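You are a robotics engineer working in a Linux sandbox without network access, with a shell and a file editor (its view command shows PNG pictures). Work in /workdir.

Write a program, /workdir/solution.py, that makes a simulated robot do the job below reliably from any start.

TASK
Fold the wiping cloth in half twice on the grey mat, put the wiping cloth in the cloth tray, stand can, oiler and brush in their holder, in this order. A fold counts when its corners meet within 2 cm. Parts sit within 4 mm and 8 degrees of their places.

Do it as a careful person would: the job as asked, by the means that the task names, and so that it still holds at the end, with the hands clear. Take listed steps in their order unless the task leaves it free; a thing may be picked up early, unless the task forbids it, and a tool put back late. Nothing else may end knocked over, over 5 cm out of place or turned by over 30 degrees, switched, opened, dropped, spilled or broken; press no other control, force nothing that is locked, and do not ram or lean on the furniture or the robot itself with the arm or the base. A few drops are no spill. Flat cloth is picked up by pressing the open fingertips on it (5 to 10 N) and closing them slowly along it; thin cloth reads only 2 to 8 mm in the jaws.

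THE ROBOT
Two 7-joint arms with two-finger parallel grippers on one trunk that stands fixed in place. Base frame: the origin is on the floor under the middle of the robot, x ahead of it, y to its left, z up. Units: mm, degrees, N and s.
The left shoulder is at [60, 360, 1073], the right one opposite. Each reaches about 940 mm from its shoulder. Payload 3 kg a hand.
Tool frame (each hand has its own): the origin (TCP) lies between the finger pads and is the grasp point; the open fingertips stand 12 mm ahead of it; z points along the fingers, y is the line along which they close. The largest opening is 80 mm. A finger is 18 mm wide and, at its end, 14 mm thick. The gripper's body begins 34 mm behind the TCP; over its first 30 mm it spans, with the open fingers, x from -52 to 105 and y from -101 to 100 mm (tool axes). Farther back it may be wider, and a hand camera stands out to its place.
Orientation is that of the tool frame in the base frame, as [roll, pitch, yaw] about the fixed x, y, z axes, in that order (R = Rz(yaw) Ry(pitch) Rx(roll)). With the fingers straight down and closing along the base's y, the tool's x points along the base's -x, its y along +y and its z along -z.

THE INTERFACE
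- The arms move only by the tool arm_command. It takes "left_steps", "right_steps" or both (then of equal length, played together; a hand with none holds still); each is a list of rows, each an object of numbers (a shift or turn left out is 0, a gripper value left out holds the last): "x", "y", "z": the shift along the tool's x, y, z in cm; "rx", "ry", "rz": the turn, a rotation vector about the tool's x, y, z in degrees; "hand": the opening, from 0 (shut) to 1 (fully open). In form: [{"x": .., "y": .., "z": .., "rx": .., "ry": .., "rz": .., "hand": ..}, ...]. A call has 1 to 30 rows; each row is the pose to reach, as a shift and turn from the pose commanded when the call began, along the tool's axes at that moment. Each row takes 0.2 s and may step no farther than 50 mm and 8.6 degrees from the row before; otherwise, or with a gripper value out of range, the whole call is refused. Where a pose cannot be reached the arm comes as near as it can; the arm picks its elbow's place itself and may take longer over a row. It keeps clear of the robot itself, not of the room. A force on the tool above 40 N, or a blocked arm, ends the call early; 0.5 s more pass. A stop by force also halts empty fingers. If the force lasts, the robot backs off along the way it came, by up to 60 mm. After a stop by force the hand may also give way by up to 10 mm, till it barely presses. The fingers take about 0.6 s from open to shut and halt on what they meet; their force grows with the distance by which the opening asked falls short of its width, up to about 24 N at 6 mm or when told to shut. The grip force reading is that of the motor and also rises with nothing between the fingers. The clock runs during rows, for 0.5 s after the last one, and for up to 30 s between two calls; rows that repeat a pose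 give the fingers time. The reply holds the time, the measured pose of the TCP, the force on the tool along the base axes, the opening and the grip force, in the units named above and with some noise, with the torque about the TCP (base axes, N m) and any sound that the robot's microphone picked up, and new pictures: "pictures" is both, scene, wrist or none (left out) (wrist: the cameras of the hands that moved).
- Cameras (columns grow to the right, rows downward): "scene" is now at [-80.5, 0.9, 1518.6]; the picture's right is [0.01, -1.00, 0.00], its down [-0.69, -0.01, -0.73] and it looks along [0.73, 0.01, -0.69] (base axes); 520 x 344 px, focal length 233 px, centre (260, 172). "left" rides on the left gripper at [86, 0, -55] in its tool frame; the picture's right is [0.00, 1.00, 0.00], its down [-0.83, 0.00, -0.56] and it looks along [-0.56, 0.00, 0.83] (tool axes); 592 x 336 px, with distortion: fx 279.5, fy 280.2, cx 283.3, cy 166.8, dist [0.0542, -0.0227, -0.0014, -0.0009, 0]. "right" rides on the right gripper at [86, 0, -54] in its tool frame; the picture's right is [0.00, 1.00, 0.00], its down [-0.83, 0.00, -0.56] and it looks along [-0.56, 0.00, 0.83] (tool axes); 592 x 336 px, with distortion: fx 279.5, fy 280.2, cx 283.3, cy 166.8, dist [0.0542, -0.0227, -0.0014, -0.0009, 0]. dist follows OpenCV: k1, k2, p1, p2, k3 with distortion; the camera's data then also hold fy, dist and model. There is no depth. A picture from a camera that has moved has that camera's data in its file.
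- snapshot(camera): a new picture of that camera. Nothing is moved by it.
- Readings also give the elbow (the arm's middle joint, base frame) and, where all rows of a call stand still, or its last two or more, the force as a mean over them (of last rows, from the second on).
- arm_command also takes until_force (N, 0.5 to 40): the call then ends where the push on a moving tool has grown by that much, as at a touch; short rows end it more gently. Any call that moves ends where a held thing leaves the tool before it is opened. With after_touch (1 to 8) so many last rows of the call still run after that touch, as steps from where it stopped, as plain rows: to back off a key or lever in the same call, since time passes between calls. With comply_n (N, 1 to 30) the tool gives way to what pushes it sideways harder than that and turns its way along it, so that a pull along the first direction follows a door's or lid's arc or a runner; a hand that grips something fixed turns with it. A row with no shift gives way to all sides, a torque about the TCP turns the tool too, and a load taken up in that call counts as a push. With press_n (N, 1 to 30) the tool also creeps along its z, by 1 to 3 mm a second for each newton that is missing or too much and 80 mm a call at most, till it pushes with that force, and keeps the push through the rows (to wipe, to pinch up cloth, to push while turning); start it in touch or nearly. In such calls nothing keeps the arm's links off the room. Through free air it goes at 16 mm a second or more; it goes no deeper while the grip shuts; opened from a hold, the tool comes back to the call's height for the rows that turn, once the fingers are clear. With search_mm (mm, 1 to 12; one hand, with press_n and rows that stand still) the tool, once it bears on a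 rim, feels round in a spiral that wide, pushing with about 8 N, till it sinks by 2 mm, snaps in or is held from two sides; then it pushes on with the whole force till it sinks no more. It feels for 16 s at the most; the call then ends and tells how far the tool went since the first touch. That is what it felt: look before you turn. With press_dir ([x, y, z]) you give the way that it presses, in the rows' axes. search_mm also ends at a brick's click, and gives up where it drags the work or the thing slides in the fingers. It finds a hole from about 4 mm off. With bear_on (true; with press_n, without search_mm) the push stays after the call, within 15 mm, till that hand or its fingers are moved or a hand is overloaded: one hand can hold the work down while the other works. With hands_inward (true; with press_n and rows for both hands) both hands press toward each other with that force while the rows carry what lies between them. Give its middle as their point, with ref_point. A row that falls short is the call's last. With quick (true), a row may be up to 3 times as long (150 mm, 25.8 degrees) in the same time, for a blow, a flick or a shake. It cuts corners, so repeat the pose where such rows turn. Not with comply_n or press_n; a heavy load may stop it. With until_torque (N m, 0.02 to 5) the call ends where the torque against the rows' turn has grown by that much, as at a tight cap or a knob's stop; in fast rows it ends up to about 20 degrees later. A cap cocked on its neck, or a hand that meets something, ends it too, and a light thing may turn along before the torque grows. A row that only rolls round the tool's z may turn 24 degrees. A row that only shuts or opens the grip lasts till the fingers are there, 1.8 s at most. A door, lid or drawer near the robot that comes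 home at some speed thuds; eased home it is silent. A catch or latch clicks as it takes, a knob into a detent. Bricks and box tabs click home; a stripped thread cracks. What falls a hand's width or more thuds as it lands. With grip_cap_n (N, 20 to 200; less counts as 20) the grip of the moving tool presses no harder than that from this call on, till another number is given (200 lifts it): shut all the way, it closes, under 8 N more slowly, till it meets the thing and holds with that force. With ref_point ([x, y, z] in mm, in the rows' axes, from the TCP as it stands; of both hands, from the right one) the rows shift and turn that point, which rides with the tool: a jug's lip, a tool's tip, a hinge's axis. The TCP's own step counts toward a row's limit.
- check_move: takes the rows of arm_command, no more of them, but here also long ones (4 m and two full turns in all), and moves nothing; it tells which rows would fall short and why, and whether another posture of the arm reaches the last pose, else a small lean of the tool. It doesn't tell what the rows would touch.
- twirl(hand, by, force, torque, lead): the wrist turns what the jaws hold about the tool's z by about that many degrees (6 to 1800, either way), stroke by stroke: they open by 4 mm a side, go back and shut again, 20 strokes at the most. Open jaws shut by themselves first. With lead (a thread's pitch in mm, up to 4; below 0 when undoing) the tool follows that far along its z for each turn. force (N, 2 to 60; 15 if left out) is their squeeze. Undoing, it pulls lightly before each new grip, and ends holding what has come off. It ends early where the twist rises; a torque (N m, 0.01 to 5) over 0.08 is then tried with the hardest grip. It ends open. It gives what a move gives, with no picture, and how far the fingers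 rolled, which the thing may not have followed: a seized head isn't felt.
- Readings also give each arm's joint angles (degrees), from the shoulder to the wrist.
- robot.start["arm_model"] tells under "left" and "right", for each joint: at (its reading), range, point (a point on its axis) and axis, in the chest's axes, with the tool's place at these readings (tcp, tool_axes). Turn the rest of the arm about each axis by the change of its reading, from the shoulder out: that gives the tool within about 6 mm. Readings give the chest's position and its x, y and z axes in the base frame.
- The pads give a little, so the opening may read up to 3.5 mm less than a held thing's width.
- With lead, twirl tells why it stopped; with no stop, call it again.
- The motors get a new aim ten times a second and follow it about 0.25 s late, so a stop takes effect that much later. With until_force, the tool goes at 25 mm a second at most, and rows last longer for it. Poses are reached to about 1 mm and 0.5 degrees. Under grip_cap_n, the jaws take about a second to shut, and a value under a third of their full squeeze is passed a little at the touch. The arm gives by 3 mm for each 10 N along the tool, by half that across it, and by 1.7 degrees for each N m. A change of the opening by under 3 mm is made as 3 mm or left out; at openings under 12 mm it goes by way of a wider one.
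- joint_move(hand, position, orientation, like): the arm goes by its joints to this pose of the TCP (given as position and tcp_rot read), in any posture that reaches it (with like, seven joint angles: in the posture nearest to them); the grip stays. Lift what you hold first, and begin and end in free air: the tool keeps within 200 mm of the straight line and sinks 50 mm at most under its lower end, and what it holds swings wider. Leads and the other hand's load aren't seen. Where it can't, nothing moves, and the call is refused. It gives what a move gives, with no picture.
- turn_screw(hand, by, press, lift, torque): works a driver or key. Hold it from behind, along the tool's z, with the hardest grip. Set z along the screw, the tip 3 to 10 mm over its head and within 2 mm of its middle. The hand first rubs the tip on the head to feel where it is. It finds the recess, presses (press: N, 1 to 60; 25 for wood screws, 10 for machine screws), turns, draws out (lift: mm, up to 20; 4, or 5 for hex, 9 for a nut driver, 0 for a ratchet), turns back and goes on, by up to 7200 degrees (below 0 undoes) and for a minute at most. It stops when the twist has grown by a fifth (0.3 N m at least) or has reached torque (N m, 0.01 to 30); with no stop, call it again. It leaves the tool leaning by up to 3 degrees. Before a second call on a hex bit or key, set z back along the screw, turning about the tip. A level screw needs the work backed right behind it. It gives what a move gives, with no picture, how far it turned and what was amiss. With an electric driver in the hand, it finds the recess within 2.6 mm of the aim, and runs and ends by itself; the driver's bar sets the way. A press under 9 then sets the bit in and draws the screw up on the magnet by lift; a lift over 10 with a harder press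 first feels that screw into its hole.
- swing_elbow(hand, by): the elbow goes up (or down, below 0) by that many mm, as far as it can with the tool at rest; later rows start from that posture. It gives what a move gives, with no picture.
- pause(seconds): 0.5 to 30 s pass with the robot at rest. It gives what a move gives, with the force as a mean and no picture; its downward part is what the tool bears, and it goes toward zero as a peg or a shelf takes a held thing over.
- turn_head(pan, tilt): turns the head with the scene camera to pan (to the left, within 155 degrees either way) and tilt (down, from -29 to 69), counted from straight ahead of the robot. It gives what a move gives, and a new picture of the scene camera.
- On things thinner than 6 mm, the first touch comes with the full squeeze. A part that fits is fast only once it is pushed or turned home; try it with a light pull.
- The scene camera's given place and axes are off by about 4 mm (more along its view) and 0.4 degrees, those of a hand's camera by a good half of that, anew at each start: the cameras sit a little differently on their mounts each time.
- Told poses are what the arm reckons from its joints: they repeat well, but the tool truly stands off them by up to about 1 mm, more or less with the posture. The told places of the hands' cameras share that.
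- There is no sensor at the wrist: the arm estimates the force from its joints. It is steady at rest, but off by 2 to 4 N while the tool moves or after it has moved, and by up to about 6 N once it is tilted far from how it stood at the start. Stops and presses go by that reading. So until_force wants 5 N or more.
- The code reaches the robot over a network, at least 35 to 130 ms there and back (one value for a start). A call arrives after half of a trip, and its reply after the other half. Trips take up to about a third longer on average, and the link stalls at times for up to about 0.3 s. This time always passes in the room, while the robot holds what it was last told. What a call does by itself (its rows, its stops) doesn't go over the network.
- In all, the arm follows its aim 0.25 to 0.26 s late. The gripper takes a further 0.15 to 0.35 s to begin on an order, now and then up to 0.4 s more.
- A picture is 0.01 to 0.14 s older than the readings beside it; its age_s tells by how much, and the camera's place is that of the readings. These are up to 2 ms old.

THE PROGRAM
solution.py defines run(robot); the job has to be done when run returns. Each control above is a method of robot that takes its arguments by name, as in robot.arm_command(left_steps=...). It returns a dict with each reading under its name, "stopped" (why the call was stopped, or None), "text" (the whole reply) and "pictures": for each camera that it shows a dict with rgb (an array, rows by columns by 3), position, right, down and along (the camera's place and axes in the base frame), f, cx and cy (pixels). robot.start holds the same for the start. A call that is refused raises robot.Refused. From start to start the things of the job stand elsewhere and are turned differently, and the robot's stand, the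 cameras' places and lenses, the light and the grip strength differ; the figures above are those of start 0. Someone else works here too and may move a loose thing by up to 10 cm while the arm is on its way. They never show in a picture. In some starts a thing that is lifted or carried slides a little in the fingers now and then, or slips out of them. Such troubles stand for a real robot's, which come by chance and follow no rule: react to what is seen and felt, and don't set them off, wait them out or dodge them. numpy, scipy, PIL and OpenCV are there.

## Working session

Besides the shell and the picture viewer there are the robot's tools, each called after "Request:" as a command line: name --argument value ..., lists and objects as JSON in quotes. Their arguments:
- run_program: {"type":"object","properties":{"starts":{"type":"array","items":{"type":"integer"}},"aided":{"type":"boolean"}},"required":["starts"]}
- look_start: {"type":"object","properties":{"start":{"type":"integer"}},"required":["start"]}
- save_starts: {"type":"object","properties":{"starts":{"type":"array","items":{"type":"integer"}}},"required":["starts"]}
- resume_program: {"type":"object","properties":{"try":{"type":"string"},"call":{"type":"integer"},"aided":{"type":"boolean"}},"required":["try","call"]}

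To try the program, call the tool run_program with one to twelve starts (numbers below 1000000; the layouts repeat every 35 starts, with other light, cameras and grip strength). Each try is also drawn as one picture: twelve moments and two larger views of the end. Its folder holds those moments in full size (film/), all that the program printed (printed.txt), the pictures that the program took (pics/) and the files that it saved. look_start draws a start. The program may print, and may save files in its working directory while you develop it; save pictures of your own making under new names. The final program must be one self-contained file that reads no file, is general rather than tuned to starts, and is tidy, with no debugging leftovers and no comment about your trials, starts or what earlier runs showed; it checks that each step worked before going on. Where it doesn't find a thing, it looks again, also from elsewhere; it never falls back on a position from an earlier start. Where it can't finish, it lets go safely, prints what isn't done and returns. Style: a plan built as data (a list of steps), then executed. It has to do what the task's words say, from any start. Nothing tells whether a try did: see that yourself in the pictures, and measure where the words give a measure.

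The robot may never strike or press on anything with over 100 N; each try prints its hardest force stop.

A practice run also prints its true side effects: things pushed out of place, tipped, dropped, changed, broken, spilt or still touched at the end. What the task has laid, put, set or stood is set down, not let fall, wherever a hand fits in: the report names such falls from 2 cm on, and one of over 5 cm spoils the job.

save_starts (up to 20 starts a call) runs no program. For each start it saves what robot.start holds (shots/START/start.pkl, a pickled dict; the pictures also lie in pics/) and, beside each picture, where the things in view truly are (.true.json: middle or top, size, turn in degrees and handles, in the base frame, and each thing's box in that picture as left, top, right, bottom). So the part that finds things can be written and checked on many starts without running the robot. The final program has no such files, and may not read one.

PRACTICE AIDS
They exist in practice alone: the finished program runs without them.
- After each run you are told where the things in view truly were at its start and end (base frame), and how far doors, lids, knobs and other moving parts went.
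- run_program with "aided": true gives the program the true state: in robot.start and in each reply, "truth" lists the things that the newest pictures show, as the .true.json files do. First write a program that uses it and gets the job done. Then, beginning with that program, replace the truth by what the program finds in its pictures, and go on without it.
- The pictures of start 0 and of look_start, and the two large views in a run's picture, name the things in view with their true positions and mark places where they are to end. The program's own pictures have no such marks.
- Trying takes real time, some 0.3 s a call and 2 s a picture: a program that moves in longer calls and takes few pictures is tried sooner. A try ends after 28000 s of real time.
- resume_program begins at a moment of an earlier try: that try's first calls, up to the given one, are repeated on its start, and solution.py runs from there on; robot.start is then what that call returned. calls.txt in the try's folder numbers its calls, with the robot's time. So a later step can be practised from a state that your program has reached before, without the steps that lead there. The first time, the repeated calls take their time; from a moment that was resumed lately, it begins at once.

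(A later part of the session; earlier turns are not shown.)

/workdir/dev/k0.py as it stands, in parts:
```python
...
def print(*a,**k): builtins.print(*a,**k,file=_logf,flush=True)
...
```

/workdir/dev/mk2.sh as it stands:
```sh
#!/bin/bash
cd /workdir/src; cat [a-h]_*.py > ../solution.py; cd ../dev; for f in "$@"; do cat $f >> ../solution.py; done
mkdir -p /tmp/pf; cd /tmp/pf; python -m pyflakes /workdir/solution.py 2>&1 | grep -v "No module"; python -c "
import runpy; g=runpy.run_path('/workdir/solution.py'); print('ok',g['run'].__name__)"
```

View /workdir/runs/066_start133/film.png

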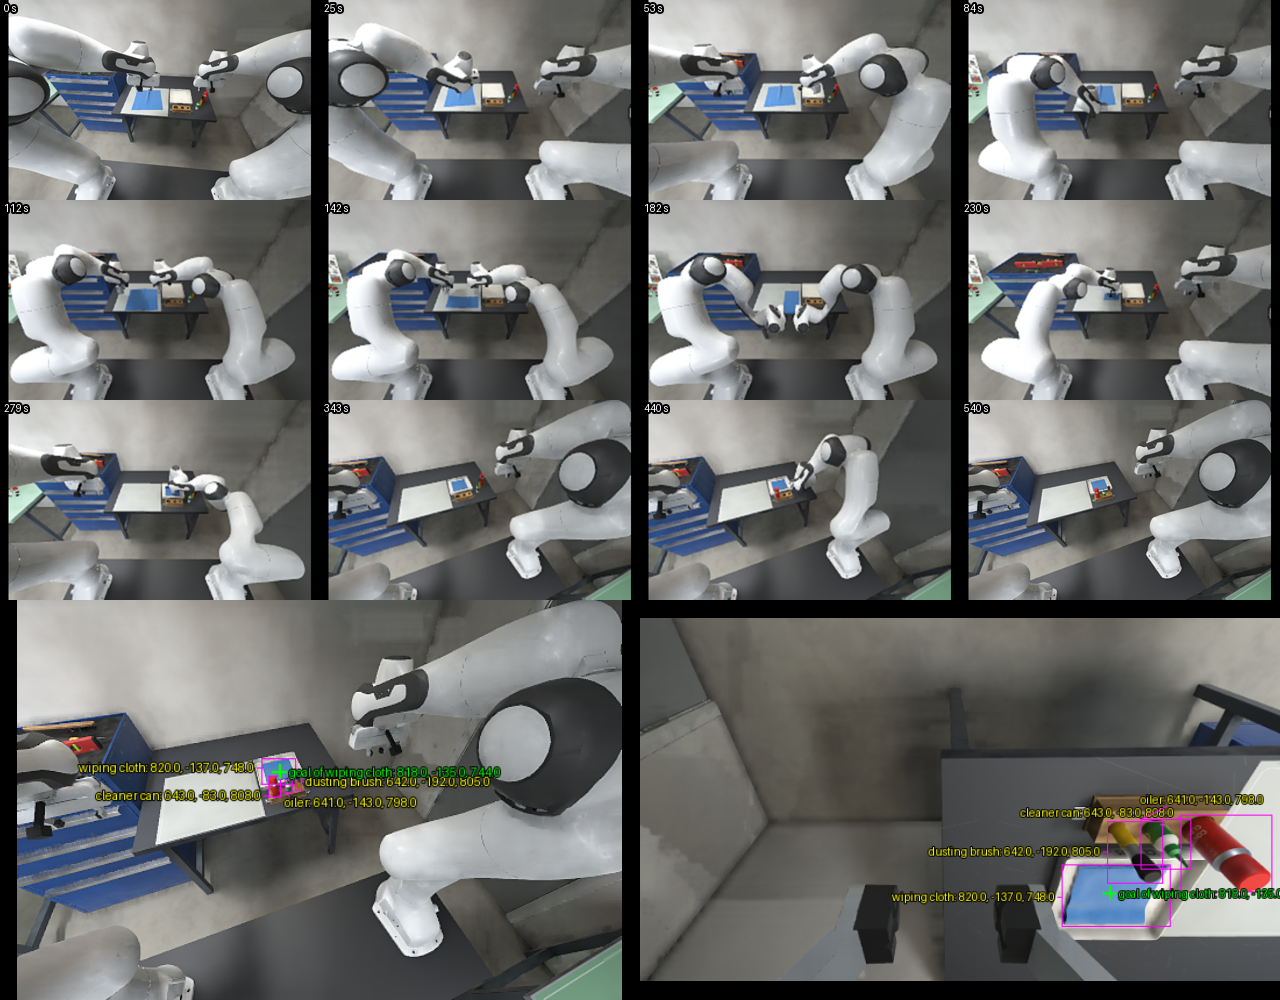

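```bash
cd /workdir/dev; cat dbg.py e31.py; ./mk2.sh dbg.py e31.py
```

```text
import builtins, pickle, traceback
np.set_printoptions(precision=1, suppress=True, linewidth=200)
_logf=open('log.txt','w')
def log(*a): builtins.print(*a,file=_logf,flush=True)
def say(*a): builtins.print(*a); log(*a)
class Spy:
    def __init__(s,r): s.r=r; s.start=r.start; s.Refused=r.Refused; s.n=0; s.log=[(0,dict(r.start))]; s.things={}; s.take(r.start)
    def take(s,r):
        for t in r.get('truth') or []:
            if 'centre' in t: s.things[t['name']]=t
    def __getattr__(s,name):
        def call(**kw):
            r=getattr(s.r,name)(**kw); s.n+=1; s.take(r)
            if r.get('pictures'): s.log.append((s.n,dict(r)))
            st=traceback.extract_stack()[:-1]; tag='>'.join(f.name for f in st[-4:] if f.name not in('command','move','run','<module>'))
            hs=[h for h in HANDS if h+'_steps' in kw and h+'_position' in r]
            def ps(h):
                R=Rotation.from_euler('xyz',r[h+'_tcp_rot'],degrees=True).as_matrix(); return np.r_[r[h+'_position'],Rotation.from_matrix(R@FINGERS_DOWN).as_euler('ZYX',degrees=True)*[1,-1,1]]
            log(f"[{s.n}] {tag} t={r.get('t')}",kw.get('camera',''),*[f"| {h[0]} {ps(h)} F{r[h+'_ft_force']} e={round(r[h+'_elbow'][2]-1073)} o={r[h+'_opening']} g={r[h+'_grasp_force']}" for h in hs],r.get('stopped') or '')
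            extra=[l for l in r['text'].split('\n') if not l.startswith(('left joints','right joints','stopped in','t:','left_','right_','chest','head','pictures'))]
            if extra: log('     ',extra)
            return r
        return call
    def save(s): pickle.dump(s.log,open('log.pkl','wb'))
NAMES={'can':'cleaner can','oiler':'oiler','brush':'dusting brush'}
def true_place(robot,t):
    T=robot.things[NAMES[t.name]]; return vec(*T['centre'])-t.length/2*UP,T['tilt']
def spy_on(job):
    G=globals(); robot=job.robot
    def wrap(name,after):
        f=G[name]
        def g(*a,**k):
            r=f(*a,**k); after(r,*a); return r
        G[name]=g
    def err(t):
        f,a=job.places[t]; tf,tt=true_place(robot,t); return f"{t.name} at {tf} tilt {tt} err {f-tf} {np.degrees(np.arccos(min(1,a[2]))):.1f}"
    wrap('find_tools',lambda r,j,w:[log('FIND',err(t)) for t in w if t in job.places])
    wrap('still_there',lambda r,j,t:(log if r else say)('STILL',r,err(t)))
    wrap('choose_grip',lambda r,j,t:log('GRIP',r,room(r,wide_opening(t),obstacles(job,t))))
    wrap('choose_route',lambda r,*a:log('ROUTE',*[k[:4] for k in r]))
    wrap('fit_outline',lambda r,*a:log('   fit',np.round(r[0],2).tolist(),round(r[1],2)) if len(r[0])>6 else log('   share',round(r[1],2)))
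    c=Hold.check
    def check(s):
        f0=s.foot.copy(); c(s); h=job.arms.where('right'); tf,tt=true_place(robot,s.tool)
        log('HOLD',s.tool.name,'change',s.foot-f0,'err',h[:3]+tool_axes(h)@s.foot-tf,'true tilt',tt,'est',round(np.degrees(np.arccos(min(1,(tool_axes(h)@s.axis)[2]))),1))
    Hold.check=check

def true_corners(robot): return np.array(robot.things['wiping cloth']['own_corners'],float)
def spread3(c): return round(max(norm(p-q) for p in c for q in c))
def cloth_spy(job):
    G=globals(); robot=job.robot
    def wrap(name,after):
        f=G[name]
        def g(*a,**k):
            r=f(*a,**k); after(r,*a); return r
        G[name]=g
    def tc(): return true_corners(robot).ravel().astype(int) if robot.things else ''
    wrap('find_cloth',lambda r,*a:log('CLOTH',r.corners.ravel(),r.size,round(r.angle,1),'TRUE',tc()))
    def corners(r,views,c,z):
        if len(views)==2 or job.arms.aim['right'][5]<-30: log('HOVER',r[0].ravel(),round(r[1],2),'moved',(r[0]-c).ravel(),'TRUE',tc())
    wrap('fit_corners',corners)
    for n in ('pinch_middle','shut_on_overhang'): wrap(n,lambda r,*a,n=n:(log if r else say)(n,r,[(job.arms.opening(h),job.arms.grip_force(h)) for h in HANDS]))
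    wrap('overhang',lambda r,j,l:log('OVER',round(r,1),round(l,1),tc()))
    wrap('measure_tray',lambda r,j:log('TRAY',j.tray))
UPTO=99
def setup(job): pass
def run(robot):
    robot=Spy(robot); job=Job(robot); out=[]
    if robot.things: spy_on(job)
    cloth_spy(job); setup(job)
    try:
        for name,step,*details in PLAN[:UPTO]:
            log('STEP',name); step(job,*details)
            if robot.things and step in (fold_by_middle,fold_by_end,put_in_tray) and name[:2]!='sq':
                c=true_corners(robot); s=spread3(c)
                out+=[name[:4],s if s<200 else round(max(norm(c[0]-c[3]),norm(c[1]-c[2])))]
        withdraw(job)
    except Exception as e: log(traceback.format_exc()); say('ERROR',name,repr(e)[:150])
    say(*out,job.front.centre if job.front else ''); robot.save()

_nih=not_in_holder
def not_in_holder(job,tools):
    r=_nih(job,tools); (say if r else log)('NOTIN',[t.name for t in r]); return r
_st=search_tool
def search_tool(tool,views,region):
    r=_st(tool,views,region)
    if r is None: say('MISS',tool.name)
    else: log('LIKE',tool.name,tool.likeness(views,r[0][None],r[1][None]).round(2).tolist())
    return r
_rt=right_tool; _do=draw_out; _cp=Arms.can_pass
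def right_tool(job,tool):
    say('UP',tool.name,job.places[tool][0].round(),round(heading(job.places[tool][1])),round(job.places[tool][1][2],1)); _rt(job,tool)
def draw_out(job,tool): say('DRAW'); _do(job,tool)
def can_pass(s,hand,poses):
    r=_cp(s,hand,poses); log('PASS',r,poses[1],poses[2],poses[-1])
    if not r: say('NOPASS')
    return r
Arms.can_pass=can_pass
_as=after_slip
def after_slip(job,tool):
    say('SLIP',tool.name,'held' if job.arms.holds('right') else 'out',job.arms.where('right')[:3].round()); _as(job,tool)
ok run
```

Request:
run_program --starts '[133,124,125,126]' --aided true

```text
start 133: the program ran to its end; ended at 507 s after 213 calls; force stops 0; side effects: none; picture: runs/067_start133/film.png
truly, at the start (base frame, mm): wiping cloth middle [765.0, 195.0, 742.0], its own corners [[604.0, 327.0, 741.0], [633.0, 33.0, 741.0], [926.0, 79.0, 741.0], [899.0, 343.0, 741.0]], 95% lying open; grey mat top [760.0, 200.0, 740.0], turned -90.0 degrees; cloth tray top [818.0, -135.0, 744.0], turned -90.0 degrees; cleaner can middle [776.0, -356.0, 802.0], turned -97.0 degrees; oiler middle [676.0, -283.0, 792.0], turned -90.0 degrees; dusting brush middle [723.0, -322.0, 799.0], turned -71.0 degrees; cloth tray middle [818.0, -135.0, 755.0], turned -90.0 degrees
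truly, at the end (base frame, mm): wiping cloth middle [816.0, -134.0, 748.0], its own corners [[739.0, -198.0, 747.0], [738.0, -200.0, 749.0], [740.0, -198.0, 750.0], [747.0, -199.0, 745.0]], 26% lying open; grey mat top [760.0, 200.0, 740.0], turned -90.0 degrees; cloth tray top [818.0, -135.0, 744.0], turned -90.0 degrees; cleaner can middle [641.0, -83.0, 808.0], turned -98.0 degrees; oiler middle [641.0, -143.0, 798.0], turned -39.0 degrees; dusting brush middle [642.0, -192.0, 805.0], turned -56.0 degrees
fold 5 fold 7 put  10 [551.  -15.4]

start 124: the program ran to its end; ended at 577 s after 267 calls; force stops 0; side effects: ck brush on the floor; picture: runs/067_start124/film.png
truly, at the start (base frame, mm): wiping cloth middle [765.0, 195.0, 742.0], its own corners [[604.0, 327.0, 741.0], [633.0, 33.0, 741.0], [926.0, 79.0, 741.0], [899.0, 343.0, 741.0]], 95% lying open; grey mat top [760.0, 200.0, 740.0], turned -90.0 degrees; cloth tray top [818.0, -135.0, 744.0], turned -90.0 degrees; cleaner can middle [649.0, -291.0, 802.0], turned -95.0 degrees; oiler middle [727.0, -347.0, 792.0], turned -114.0 degrees; dusting brush middle [835.0, -316.0, 799.0], turned -82.0 degrees
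truly, at the end (base frame, mm): wiping cloth middle [818.0, -132.0, 748.0], its own corners [[742.0, -196.0, 747.0], [741.0, -200.0, 749.0], [742.0, -198.0, 750.0], [749.0, -196.0, 745.0]], 26% lying open; grey mat top [760.0, 200.0, 740.0], turned -90.0 degrees; cloth tray top [818.0, -135.0, 744.0], turned -90.0 degrees; cleaner can middle [641.0, -84.0, 808.0], turned -95.0 degrees; oiler middle [641.0, -143.0, 798.0], turned -84.0 degrees; dusting brush middle [1003.0, -621.0, 11.0], turned -36.0 degrees; cloth tray middle [818.0, -135.0, 755.0], turned -90.0 degrees
SLIP can held [ 641. -272.  895.]
SLIP brush out [ 642. -191.  875.]
NOTIN ['brush']
MISS brush
MISS brush
MISS brush
MISS brush
MISS brush
MISS brush
ERROR stand the brush in the holder Failed('cannot find the brush')
fold 4 fold 7 put  10 [549.9 -15.2]

start 125: the program ran to its end; ended at 733 s after 330 calls; force stops 0; side effects: none; picture: runs/067_start125/film.png
truly, at the start (base frame, mm): wiping cloth middle [765.0, 195.0, 742.0], its own corners [[604.0, 327.0, 741.0], [633.0, 33.0, 741.0], [926.0, 79.0, 741.0], [899.0, 343.0, 741.0]], 95% lying open; grey mat top [760.0, 200.0, 740.0], turned -90.0 degrees; cloth tray top [818.0, -135.0, 744.0], turned -90.0 degrees; cleaner can middle [659.0, -352.0, 802.0], turned -115.0 degrees; oiler middle [675.0, -275.0, 792.0], turned -113.0 degrees; dusting brush middle [819.0, -292.0, 799.0], turned -78.0 degrees; cloth tray middle [818.0, -135.0, 755.0], turned -90.0 degrees
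truly, at the end (base frame, mm): wiping cloth middle [815.0, -134.0, 748.0], its own corners [[745.0, -201.0, 747.0], [738.0, -204.0, 749.0], [738.0, -201.0, 750.0], [749.0, -201.0, 745.0]], 26% lying open; grey mat top [760.0, 200.0, 740.0], turned -90.0 degrees; cloth tray top [818.0, -135.0, 744.0], turned -90.0 degrees; cleaner can middle [641.0, -84.0, 808.0], turned -116.0 degrees; oiler middle [641.0, -144.0, 798.0], turned -74.0 degrees; dusting brush middle [641.0, -192.0, 805.0], turned 61.0 degrees
SLIP can held [ 602. -252.  896.]
SLIP can held [ 603. -252.  896.]
SLIP oiler held [ 656. -271.  835.]
SLIP brush held [ 642. -264.  875.]
UP brush [ 634. -274.  751.] -161 -0.0
UP brush [ 679. -265.  752.] -54 -0.0
fold 4 fold 8 put  12 [549.  -15.4]

start 126: the program ran to its end; ended at 468 s after 211 calls; force stops 0; side effects: none; picture: runs/067_start126/film.png
truly, at the start (base frame, mm): wiping cloth middle [765.0, 195.0, 742.0], its own corners [[604.0, 327.0, 741.0], [633.0, 33.0, 741.0], [926.0, 79.0, 741.0], [899.0, 343.0, 741.0]], 95% lying open; grey mat top [760.0, 200.0, 740.0], turned -90.0 degrees; cloth tray top [818.0, -135.0, 744.0], turned -90.0 degrees; cleaner can middle [630.0, -337.0, 802.0], turned -79.0 degrees; oiler middle [710.0, -331.0, 792.0], turned -75.0 degrees; dusting brush middle [793.0, -309.0, 799.0], turned -72.0 degrees
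truly, at the end (base frame, mm): wiping cloth middle [818.0, -135.0, 748.0], its own corners [[746.0, -202.0, 747.0], [742.0, -204.0, 749.0], [742.0, -202.0, 750.0], [750.0, -202.0, 745.0]], 25% lying open; grey mat top [760.0, 200.0, 740.0], turned -90.0 degrees; cloth tray top [818.0, -135.0, 744.0], turned -90.0 degrees; cleaner can middle [641.0, -83.0, 808.0], turned -80.0 degrees; oiler middle [641.0, -142.0, 798.0], turned -46.0 degrees; dusting brush middle [642.0, -192.0, 805.0], turned -55.0 degrees
fold 4 fold 5 put  9 [550.3 -15. ]
```

```bash
cd /workdir; awk '/STEP stand the brush/{f=1} f' runs/067_start124/log.txt | cut -c1-260 | head -70; cat dev/res.py | head -40; cat > solution.py <<'E'
def run(robot):
    s=robot.start
    print(s.get('stopped')); print(s['text'][:900])
E
```

```text
STEP stand the brush in the holder
[198] stand_in_holder>park>swing t=448.1  
[199] look>travel t=451.6  | r [ 793.9 -426.7 1039.7   70.1   12.1    0. ] F[0.1, -0.7, -0.5] e=211 o=29.5 g=0.0 
[200] g>find_tools>look>picture t=None right 
      ['taken']
[201] look>travel t=455.3  | r [ 715.5 -315.4 1039.5    0.1   12.1    0.1] F[-1.7, -1.8, -0.7] e=285 o=29.5 g=0.0 
[202] g>find_tools>look>picture t=None right 
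      ['taken']
[203] look>travel t=458.6  | r [ 784.2 -208.1 1039.1  -65.2   12.     0.1] F[-1.4, -1.3, 0.0] e=205 o=29.5 g=0.1 
[204] g>find_tools>look>picture t=None right 
      ['taken']
   share 0.92
   share 0.38
   share 0.92
LIKE brush [0.8799999952316284]
   share 0.93
FIND brush at [ 835. -316.  740.] tilt 0 err [-0.3  0.3  0.8] 0.0
GRIP [ 834.7 -315.7  829.8   30.    20.     0. ] 61.780542530415325
[205] pick_up>travel t=466.0  | r [ 834.9 -315.6  883.1   30.    19.9    0.2] F[-0.3, -1.9, -0.6] e=161 o=37.4 g=0.1 
[206] pick_up>g>still_there>picture t=None right 
      ['taken']
   share 0.97
STILL True brush at [ 835. -316.  740.] tilt 0 err [-0.4  1.2  0.8] 0.0
[207] stand_in_holder>pick_up t=468.7  | r [ 834.9 -314.9  832.9   30.    19.9    0.1] F[-0.4, -0.3, -0.8] e=134 o=37.4 g=0.1 
[208] stand_in_holder>pick_up t=469.9  | r [ 834.3 -314.9  829.8   30.2   20.1   -0.2] F[-1.1, -1.8, -0.6] e=134 o=37.4 g=0.1 
[209] pick_up>g>still_there>picture t=None right 
      ['taken']
   share 1.0
STILL True brush at [ 835. -316.  740.] tilt 0 err [-0.8  1.3  0.8] 0.0
[210] stand_in_holder>pick_up t=470.8  | r [ 834.4 -315.   830.    30.2   20.2   -0.2] F[-1.0, -1.8, -0.6] e=134 o=37.4 g=0.3 
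[211] pick_up>close_on>jaws t=473.6  | r [ 833.5 -314.5  829.8   30.2   20.2   -0.2] F[-1.1, -1.4, -0.4] e=135 o=17.5 g=44.7 
ROUTE [ 834.2 -314.7  750.8   30.2] [ 795.7 -304.   750.8   30.2] [ 699.6 -277.3  750.8   30.2] [ 642.  -261.3  750.8   37.6] [ 642.  -261.3  786.2   45. ] [ 641.6 -191.7  786.2   45. ]
[212] stand_in_holder>carry_to_hole t=481.0  | r [ 641.7 -260.9  875.3   44.5   19.9    0.2] F[-1.3, -1.2, -1.3] e=263 o=17.5 g=45.3 
[213] carry_to_hole>check>check>picture t=None right 
      ['taken']
   share 0.97
   share 0.97
HOLD brush change [-0.5  0.   0.3] err [-0.1  0.7  1.2] true tilt 0 est 0.3
[214] stand_in_holder>carry_to_hole t=483.4  | r [ 641.7 -191.2  875.2   45.1   19.9   -0.1] F[-0.5, -0.7, 0.2] e=258 o=0.0 g=32.7 stopped in row 7 (right hand): the held thing left the tool; the commanded pose is now the measured one
SLIP brush out [ 642. -191.  875.]
[215] after_slip>after_slip>jaws t=484.7  | r [ 641.4 -191.5  875.6   45.    20.    -0.1] F[-0.8, -0.9, 0.4] e=258 o=37.0 g=0.0 
      ['heard: thud']
[216] after_slip>lift t=486.3  | r [ 640.9 -191.4  935.3   45.    19.9   -0.1] F[-1.5, -0.2, -1.9] e=283 o=37.0 g=0.1 
[217] look>travel t=488.2  | r [ 553.9 -175.3  987.7   25.3   19.8    0.1] F[-1.1, -0.1, -2.1] e=320 o=37.0 g=0.0 
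[218] not_in_holder>not_in_holder>look>picture t=None right 
      ['taken']
[219] look>travel t=491.1  | r [553.6 -93.  988.  -24.4  20.3  -0.2] F[0.3, -2.0, -0.7] e=309 o=37.0 g=0.0 
[220] not_in_holder>not_in_holder>look>picture t=None right 
      ['taken']
   share 0.46
NOTIN ['brush']
[221] stand_in_holder>park>swing t=494.3  
[222] look>travel t=497.9  | r [ 600.6 -302.6 1039.5   70.2   11.8    0.1] F[-0.9, -0.1, -0.6] e=317 o=37.0 g=0.0 
[223] g>find_tools>look>picture t=None right 
      ['taken']
[224] look>travel t=501.3  | r [ 522.5 -191.1 1038.9   -0.2   12.    -0. ] F[-0.1, -1.6, 0.0] e=326 o=37.0 g=0.0 
[225] g>find_tools>look>picture t=None right 
      ['taken']
[226] look>travel t=504.5  | r [ 591.1  -84.2 1039.3  -64.8   11.9   -0.1] F[-0.7, -1.1, -0.5] e=294 o=37.0 g=0.2 
[227] g>find_tools>look>picture t=None right 
      ['taken']
MISS brush
[228] find_tools>glance>park>swing t=508.1  
[229] g>find_tools>glance>scene t=509.4  
[230] look>travel t=513.4  | r [ 648.1 -247.4 1058.5   95.    -0.1   -0.2] F[0.1, -1.9, -0.4] e=299 o=37.0 g=0.0 
[231] g>find_tools>look>picture t=None right 
      ['taken']
[232] look>travel t=516.8  | r [ 584.9 -210.7 1058.3   25.1   -0.2   -0. ] F[0.3, -1.1, -0.3] e=315 o=37.0 g=0.1 
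[233] g>find_tools>look>picture t=None right 
      ['taken']
def resumed(robot):
    robot=Spy(robot); job=Job(robot); job.z=740.
    job.front=Patch(vec(550,-15.),0,(0,0)); job.mat=Patch(vec(760,200),0,MAT_SIZE); job.tray=Patch(vec(818,-135.),0,TRAY_SIZE)
    return robot,job
def cam(target,yaw,lean,d):
    goal = pose((0, 0), 0, yaw, lean); goal[:3] = target - tool_axes(goal) @ (CAMERA + d * SIGHT); return goal
def sl(job,frame,x,y,h,slant,splay=0,turn=0):
    return slanted(job,Patch(frame.spot(x,y),frame.angle+turn,(0,0)),'right',0,0,h,slant,splay)
```

Request:
resume_program --try "066_start133" --call 136 --aided true

```text
start 133: the program ran to its end; ended at 339 s after 0 calls; force stops 0; side effects: ck can is still touched; picture: runs/068_start133/film.png
truly, at the start (base frame, mm): wiping cloth middle [765.0, 195.0, 742.0], its own corners [[604.0, 327.0, 741.0], [633.0, 33.0, 741.0], [926.0, 79.0, 741.0], [899.0, 343.0, 741.0]], 95% lying open; grey mat top [760.0, 200.0, 740.0], turned -90.0 degrees; cloth tray top [818.0, -135.0, 744.0], turned -90.0 degrees; cleaner can middle [776.0, -356.0, 802.0], turned -97.0 degrees; oiler middle [676.0, -283.0, 792.0], turned -90.0 degrees; dusting brush middle [723.0, -322.0, 799.0], turned -71.0 degrees; cloth tray middle [818.0, -135.0, 755.0], turned -90.0 degrees
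truly, at the end (base frame, mm): wiping cloth middle [817.0, -134.0, 748.0], its own corners [[740.0, -198.0, 747.0], [739.0, -202.0, 748.0], [741.0, -200.0, 750.0], [747.0, -197.0, 745.0]], 26% lying open; grey mat top [760.0, 200.0, 740.0], turned -90.0 degrees; cloth tray top [818.0, -135.0, 744.0], turned -90.0 degrees; cleaner can middle [666.0, -342.0, 827.0], turned -48.0 degrees; oiler middle [676.0, -283.0, 792.0], turned -90.0 degrees; dusting brush middle [723.0, -322.0, 799.0], turned -71.0 degrees; cloth tray middle [818.0, -135.0, 755.0], turned -90.0 degrees
None
t: 338.6
left_position: [450.0, 429.9, 1050.7]
left_tcp_rot: [-179.9, 0.1, 180.0]
left_ft_force: [0.2, -1.5, 0.3]
left_wrist_torque: [0.14, 0.09, -0.17]
left_opening: 79.9
left_grasp_force: 0.1
left_joint angles: [-9.2, -25.3, -1.0, 147.8, -0.4, 57.4, -9.9]
left_elbow: [0.2, 352.0, 1393.9]
right_position: [665.9, -341.8, 875.1]
right_tcp_rot: [180.0, 20.2, -130.2]
right_ft_force: [1.7, -1.7, -0.6]
right_wrist_torque: [0.0, 0.1, 0.14]
right_opening: 34.4
right_grasp_force: 32.9
right_joint angles: [-39.8, 28.9, 39.1, 124.6, -3.2, 20.5, -53.0]
right_elbow: [253.8, -454.2, 1319.1]
right joints allow a turn about the tool's z of: [200.0, -190.0]
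chest position: [-0.0, -0.1, 1073.1]
chest axes: [[1.0, 0.0, -0.0001], [0.0, 1.0, 0.0001], [0.0001, -0.0001, 1.0]]
head pan, tilt: [-20.0, 48.1]
```

```bash
cd /workdir; python - <<'E'
def rd(s):
    L=[l.split() for l in open(f'runs/066_start{s}/calls.txt') if l[0].isdigit() or l.strip()[0].isdigit()]
    out=[];p=0
    for l in L:
        t=float(l[1]); out.append((int(l[0]),round(t-p,1),l[3][:4])); p=t
    return out
import difflib
ref=rd(134)
for s in (133,124,125,126):
    a=rd(s); print('==',s)
    if s==133:
        for x,y in zip(a[:141],ref):
            if x[2]!=y[2] or abs(x[1]-y[1])>0.5: print(x,y)
    else:
        print(' '.join(f'{n}:{d}{k[0]}' for n,d,k in a[120:]))
E
ls runs/066_start133/pics | tail -50; ls runs/066_start133/film
```

```text
== 133
(2, 2.4, 'join') (2, 1.4, 'join')
(20, 4.0, 'arm_') (20, 3.1, 'arm_')
(59, 0.8, 'arm_') (59, 1.6, 'arm_')
(60, 1.7, 'arm_') (60, 5.2, 'arm_')
(61, 5.3, 'arm_') (61, 4.5, 'arm_')
(62, 4.4, 'arm_') (62, 1.6, 'arm_')
(63, 1.6, 'arm_') (63, 2.2, 'arm_')
(64, 2.2, 'arm_') (64, 4.0, 'arm_')
(65, 4.1, 'arm_') (65, 0.8, 'join')
(66, 0.8, 'join') (66, 4.4, 'arm_')
(67, 4.4, 'arm_') (67, 0.0, 'snap')
(68, 0.1, 'snap') (68, 4.4, 'arm_')
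(69, 4.2, 'arm_') (69, 1.7, 'arm_')
(70, 1.7, 'arm_') (70, 1.0, 'arm_')
(72, 1.5, 'arm_') (72, 5.8, 'arm_')
(73, 5.7, 'arm_') (73, 0.9, 'arm_')
(74, 1.0, 'arm_') (74, 4.6, 'arm_')
(75, 4.6, 'arm_') (75, 0.1, 'snap')
(76, 0.1, 'snap') (76, 4.2, 'join')
(77, 4.4, 'join') (77, 3.2, 'join')
(78, 3.2, 'join') (78, 0.1, 'snap')
(80, 0.1, 'snap') (80, 3.2, 'arm_')
(83, 3.4, 'arm_') (83, 6.0, 'arm_')
(84, 6.1, 'arm_') (84, 1.8, 'arm_')
(85, 1.6, 'arm_') (85, 2.2, 'arm_')
(86, 2.2, 'arm_') (86, 4.6, 'arm_')
(87, 4.8, 'arm_') (87, 1.9, 'join')
(88, 2.0, 'join') (88, 5.2, 'arm_')
(89, 5.3, 'arm_') (89, 0.1, 'snap')
(90, 0.1, 'snap') (90, 3.7, 'join')
(91, 3.7, 'join') (91, 1.1, 'turn')
(92, 1.1, 'turn') (92, 3.9, 'arm_')
(93, 4.2, 'arm_') (93, 0.0, 'snap')
(94, 0.1, 'snap') (94, 4.0, 'join')
(95, 4.0, 'join') (95, 5.2, 'arm_')
(96, 5.2, 'arm_') (96, 1.6, 'arm_')
(97, 1.7, 'arm_') (97, 1.1, 'arm_')
(99, 1.4, 'arm_') (99, 3.7, 'arm_')
(100, 3.9, 'arm_') (100, 1.0, 'arm_')
(101, 1.1, 'arm_') (101, 3.2, 'arm_')
(102, 3.2, 'arm_') (102, 0.0, 'snap')
(103, 0.1, 'snap') (103, 3.1, 'join')
(105, 3.1, 'join') (105, 0.1, 'snap')
(106, 0.3, 'snap') (106, 2.9, 'arm_')
(109, 3.5, 'arm_') (109, 5.2, 'arm_')
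(110, 5.3, 'arm_') (110, 1.1, 'turn')
(111, 1.1, 'turn') (111, 5.6, 'arm_')
(113, 5.6, 'arm_') (113, 1.4, 'arm_')
(116, 2.0, 'arm_') (116, 4.2, 'arm_')
(117, 4.2, 'arm_') (117, 4.9, 'join')
(118, 5.1, 'join') (118, 3.4, 'arm_')
(119, 3.4, 'arm_') (119, 0.0, 'snap')
(120, 0.2, 'snap') (120, 3.7, 'join')
(121, 3.7, 'join') (121, 1.3, 'turn')
(122, 1.3, 'turn') (122, 3.6, 'arm_')
(123, 3.7, 'arm_') (123, 0.1, 'snap')
(124, 0.1, 'snap') (124, 3.3, 'arm_')
(125, 3.4, 'arm_') (125, 0.1, 'snap')
(126, 0.1, 'snap') (126, 3.2, 'arm_')
(127, 3.2, 'arm_') (127, 0.0, 'snap')
(128, 0.2, 'snap') (128, 15.3, 'arm_')
(129, 14.9, 'arm_') (129, 0.1, 'snap')
(130, 0.1, 'snap') (130, 2.2, 'arm_')
(131, 2.2, 'arm_') (131, 1.2, 'arm_')
(132, 1.2, 'arm_') (132, 0.0, 'snap')
(133, 0.2, 'snap') (133, 1.2, 'arm_')
(134, 1.0, 'arm_') (134, 3.2, 'arm_')
(135, 2.4, 'arm_') (135, 4.6, 'arm_')
(136, 4.4, 'arm_') (136, 0.0, 'snap')
(137, 0.7, 'arm_') (137, 4.3, 'arm_')
(139, 2.8, 'arm_') (139, 0.1, 'snap')
(140, 1.4, 'join') (140, 1.3, 'arm_')
(141, 3.6, 'arm_') (141, 1.5, 'arm_')
== 124
121:3.6j 122:1.2t 123:3.6a 124:0.1s 125:3.3a 126:0.1s 127:3.2a 128:0.0s 129:17.7a 130:0.0s 131:2.1a 132:1.2a 133:0.0s 134:1.0a 135:3.4a 136:3.8a 137:0.0s 138:3.8a 139:1.5a 140:1.0a 141:1.5a 142:2.4a 143:1.2j 144:3.5a 145:0.1s 146:3.3a 147:0.1s 148:3.2a 149:0.1s 150:17.5a 151:0.0s 152:2.2a 153:1.2a 154:0.1s 155:0.9a 156:2.7a 157:3.7a 158:0.1s 159:4.0a 160:1.2a 161:0.0s 162:1.6a 163:1.6a 164:2.7a 165:1.9a 166:1.6a 167:2.2a 168:0.0s 169:2.8a 170:0.0s 171:3.2j 172:3.6a 173:0.0s 174:3.4a 175:0.0s 176:3.2a 177:0.0s 178:11.7a 179:0.0s 180:2.5a 181:1.1a 182:0.1s 183:0.8a 184:2.8a 185:5.8a 186:0.0s 187:3.0a 188:1.2a 189:0.0s 190:1.3a 191:1.6a 192:2.7a 193:1.7a 194:1.8a 195:2.4a 196:0.0s 197:2.8a 198:0.0s 199:3.2j 200:3.6a 201:0.0s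 202:3.4a 203:0.0s 204:3.2a 205:0.0s 206:7.8a 207:0.0s 208:2.7a 209:1.2a 210:0.0s 211:0.9a 212:2.7a 213:7.1a 214:0.0s 215:2.3a 216:1.1a 217:0.1s 218:1.1a 219:1.6a 220:2.6a 221:2.0a 222:1.7a 223:2.2a 224:0.0s 225:2.8a 226:0.0s 227:3.2a 228:0.0s 229:3.5a 230:0.1s 231:2.8a 232:0.0s 233:3.7j
== 125
121:1.2t 122:3.6a 123:0.1s 124:3.3a 125:0.1s 126:3.1a 127:0.1s 128:14.9a 129:0.0s 130:2.2a 131:1.1a 132:0.1s 133:1.0a 134:2.3a 135:6.3a 136:0.1s 137:3.8a 138:1.1a 139:0.1s 140:1.2a 141:1.6a 142:2.7a 143:2.1a 144:1.6a 145:2.1a 146:0.1s 147:2.7a 148:0.1s 149:3.0j 150:3.5a 151:0.1s 152:3.4a 153:0.0s 154:3.2a 155:0.0s 156:12.8a 157:0.0s 158:2.4a 159:1.1a 160:0.1s 161:0.9a 162:2.9a 163:4.1a 164:0.0s 165:3.1a 166:1.2a 167:0.0s 168:1.3a 169:1.6a 170:2.7a 171:1.9a 172:1.8a 173:2.3a 174:0.0s 175:2.8a 176:0.0s 177:3.2j 178:3.5a 179:0.1s 180:3.3a 181:0.1s 182:3.1a 183:0.1s 184:7.2a 185:0.0s 186:2.8a 187:1.2a 188:0.0s 189:0.9a 190:2.5a 191:6.9a 192:0.1s 193:3.7a 194:1.5a 195:1.0a 196:1.5a 197:3.0a 198:1.5j 199:3.5a 200:0.1s 201:3.3a 202:0.1s 203:3.1a 204:0.0s 205:7.0a 206:0.0s 207:2.7a 208:1.2a 209:0.0s 210:0.8a 211:2.7a 212:3.4a 213:0.1s 214:2.1a 215:1.2a 216:0.0s 217:1.2a 218:1.5a 219:2.7a 220:2.0a 221:1.9a 222:1.9a 223:0.1s 224:2.7a 225:0.0s 226:3.2a 227:0.0s 228:3.4a 229:0.0s 230:2.8a 231:0.0s 232:4.9j
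== 126
121:1.2t 122:3.6a 123:0.0s 124:3.4a 125:0.1s 126:3.2a 127:0.1s 128:17.0a 129:0.0s 130:2.2a 131:1.1a 132:0.1s 133:1.0a 134:3.0a 135:4.4a 136:0.1s 137:4.1a 138:1.2a 139:0.0s 140:1.4a 141:1.6a 142:2.7a 143:1.9a 144:1.6a 145:2.2a 146:0.0s 147:2.8a 148:0.0s 149:3.1j 150:3.6a 151:0.1s 152:3.3a 153:0.1s 154:3.1a 155:0.1s 156:12.0a 157:0.0s 158:2.4a 159:1.2a 160:0.1s 161:0.8a 162:2.8a 163:4.9a 164:0.0s 165:3.9a 166:1.8a 167:1.5a 168:1.5a 169:3.2a 170:1.8j 171:3.6a 172:0.1s 173:3.3a 174:0.1s 175:3.2a 176:0.0s 177:11.4a 178:0.1s 179:2.3a 180:1.2a 181:0.1s 182:0.9a 183:3.3a 184:3.7a 185:0.1s 186:3.0a 187:1.2a 188:0.3s 189:1.3a 190:1.6a 191:2.7a 192:2.1a 193:1.8a 194:2.3a 195:0.1s 196:2.8a 197:0.0s 198:3.1j 199:3.6a 200:0.0s 201:3.4a 202:0.1s 203:3.1a 204:0.1s 205:7.6a 206:0.0s 207:2.7a 208:1.2a 209:0.0s 210:0.9a 211:3.0a 212:6.1a 213:0.1s 214:2.2a 215:1.1a 216:0.1s 217:1.1a 218:1.6a 219:2.5a 220:2.0a 221:1.8a 222:1.9a 223:0.1s 224:2.7a 225:0.1s 226:3.1a 227:0.1s 228:3.3a 229:0.0s 230:2.8a 231:0.0s 232:3.9j
189_right.json
189_right.png
193_right.json
193_right.png
200_right.json
200_right.png
202_right.json
202_right.png
206_right.json
206_right.png
208_right.json
208_right.png
210_right.json
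210_right.png
212_right.json
212_right.png
216_right.json
216_right.png
220_right.json
220_right.png
223_right.json
223_right.png
231_right.json
231_right.png
233_right.json
233_right.png
236_right.json
236_right.png
238_right.json
238_right.png
240_right.json
240_right.png
243_right.json
243_right.png
246_right.json
246_right.png
250_right.json
250_right.png
253_right.json
253_right.png
261_right.json
261_right.png
263_right.json
263_right.png
265_right.json
265_right.png
267_right.json
267_right.png
269_right.json
269_right.png
00_0s.png
01_25s.png
02_53s.png
03_84s.png
04_112s.png
05_142s.png
06_182s.png
07_230s.png
08_279s.png
09_343s.png
10_440s.png
11_540s.png
```

```bash
cd /workdir; cp dev/clean_066.py solution.py; ls runs/067_start124/pics | sed -n '1,400p' | grep png | tail -32 | tr '\n' ' '; echo; ls runs/066_start133/pics | grep png | tr '\n' ' '; cat dev/mont.py
```

```text
234_right.png 237_right.png 239_right.png 241_right.png 243_right.png 247_right.png 251_right.png 256_right.png 258_right.png 262_right.png 264_right.png 266_right.png 268_scene.png 270_right.png 272_right.png 274_right.png 276_scene.png 278_right.png 280_right.png 282_right.png 284_scene.png 286_right.png 288_right.png 290_right.png 292_scene.png 294_right.png 296_right.png 298_right.png 300_scene.png 302_right.png 304_right.png 306_right.png 
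000_left.png 000_right.png 000_scene.png 003_scene.png 005_left.png 008_left.png 011_left.png 015_left.png 017_left.png 027_right.png 030_right.png 032_right.png 035_right.png 037_right.png 051_left.png 061_left.png 064_left.png 065_right.png 088_left.png 098_left.png 101_left.png 102_right.png 115_left.png 117_scene.png 119_right.png 130_left.png 133_right.png 139_scene.png 150_right.png 152_scene.png 154_right.png 156_right.png 158_right.png 161_right.png 164_right.png 174_right.png 176_right.png 178_right.png 181_right.png 184_right.png 189_right.png 193_right.png 200_right.png 202_right.png 206_right.png 208_right.png 210_right.png 212_right.png 216_right.png 220_right.png 223_right.png 231_right.png 233_right.png 236_right.png 238_right.png 240_right.png 243_right.png 246_right.png 250_right.png 253_right.png 261_right.png 263_right.png 265_right.png 267_right.png 269_right.png import sys,glob,os,numpy as np
from PIL import Image, ImageDraw
# mont.py run cols scale names...
runs=sys.argv[1].split(","); cols=int(sys.argv[2]); sc=float(sys.argv[3]); fs=[]
for run,n in [(sorted(glob.glob(f"/workdir/runs/{r}*"))[0],n) for r in runs for n in sys.argv[4:]]:
    fs+=sorted(glob.glob(f'{run}/pics/{n}*.png')) or sorted(glob.glob(f'{run}/{n}*.png'))
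W,H=int(592*sc),int(344*sc)
im=Image.new('RGB',(W*cols,H*(-(-len(fs)//cols))))
for i,f in enumerate(fs):
    a=Image.open(f).convert('RGB'); k=min(W/a.width,H/a.height); a=a.resize((int(a.width*k),int(a.height*k)),Image.LANCZOS)
    ImageDraw.Draw(a).text((3,3),os.path.basename(f),fill=(255,0,0))
    im.paste(a,(i%cols*W,i//cols*H))
im.save('/workdir/pics/m.png')
```

```bash
cd /workdir; python dev/mont.py 066_start133 3 0.75 154 156 158 161 164 174 176 178 181; cp pics/m.png pics/m133.png; python dev/mont.py 067_start124 3 0.75 251 256 258 262 264 266 268 270 272; cp pics/m.png pics/m124.png
```

```text
(no output)
```

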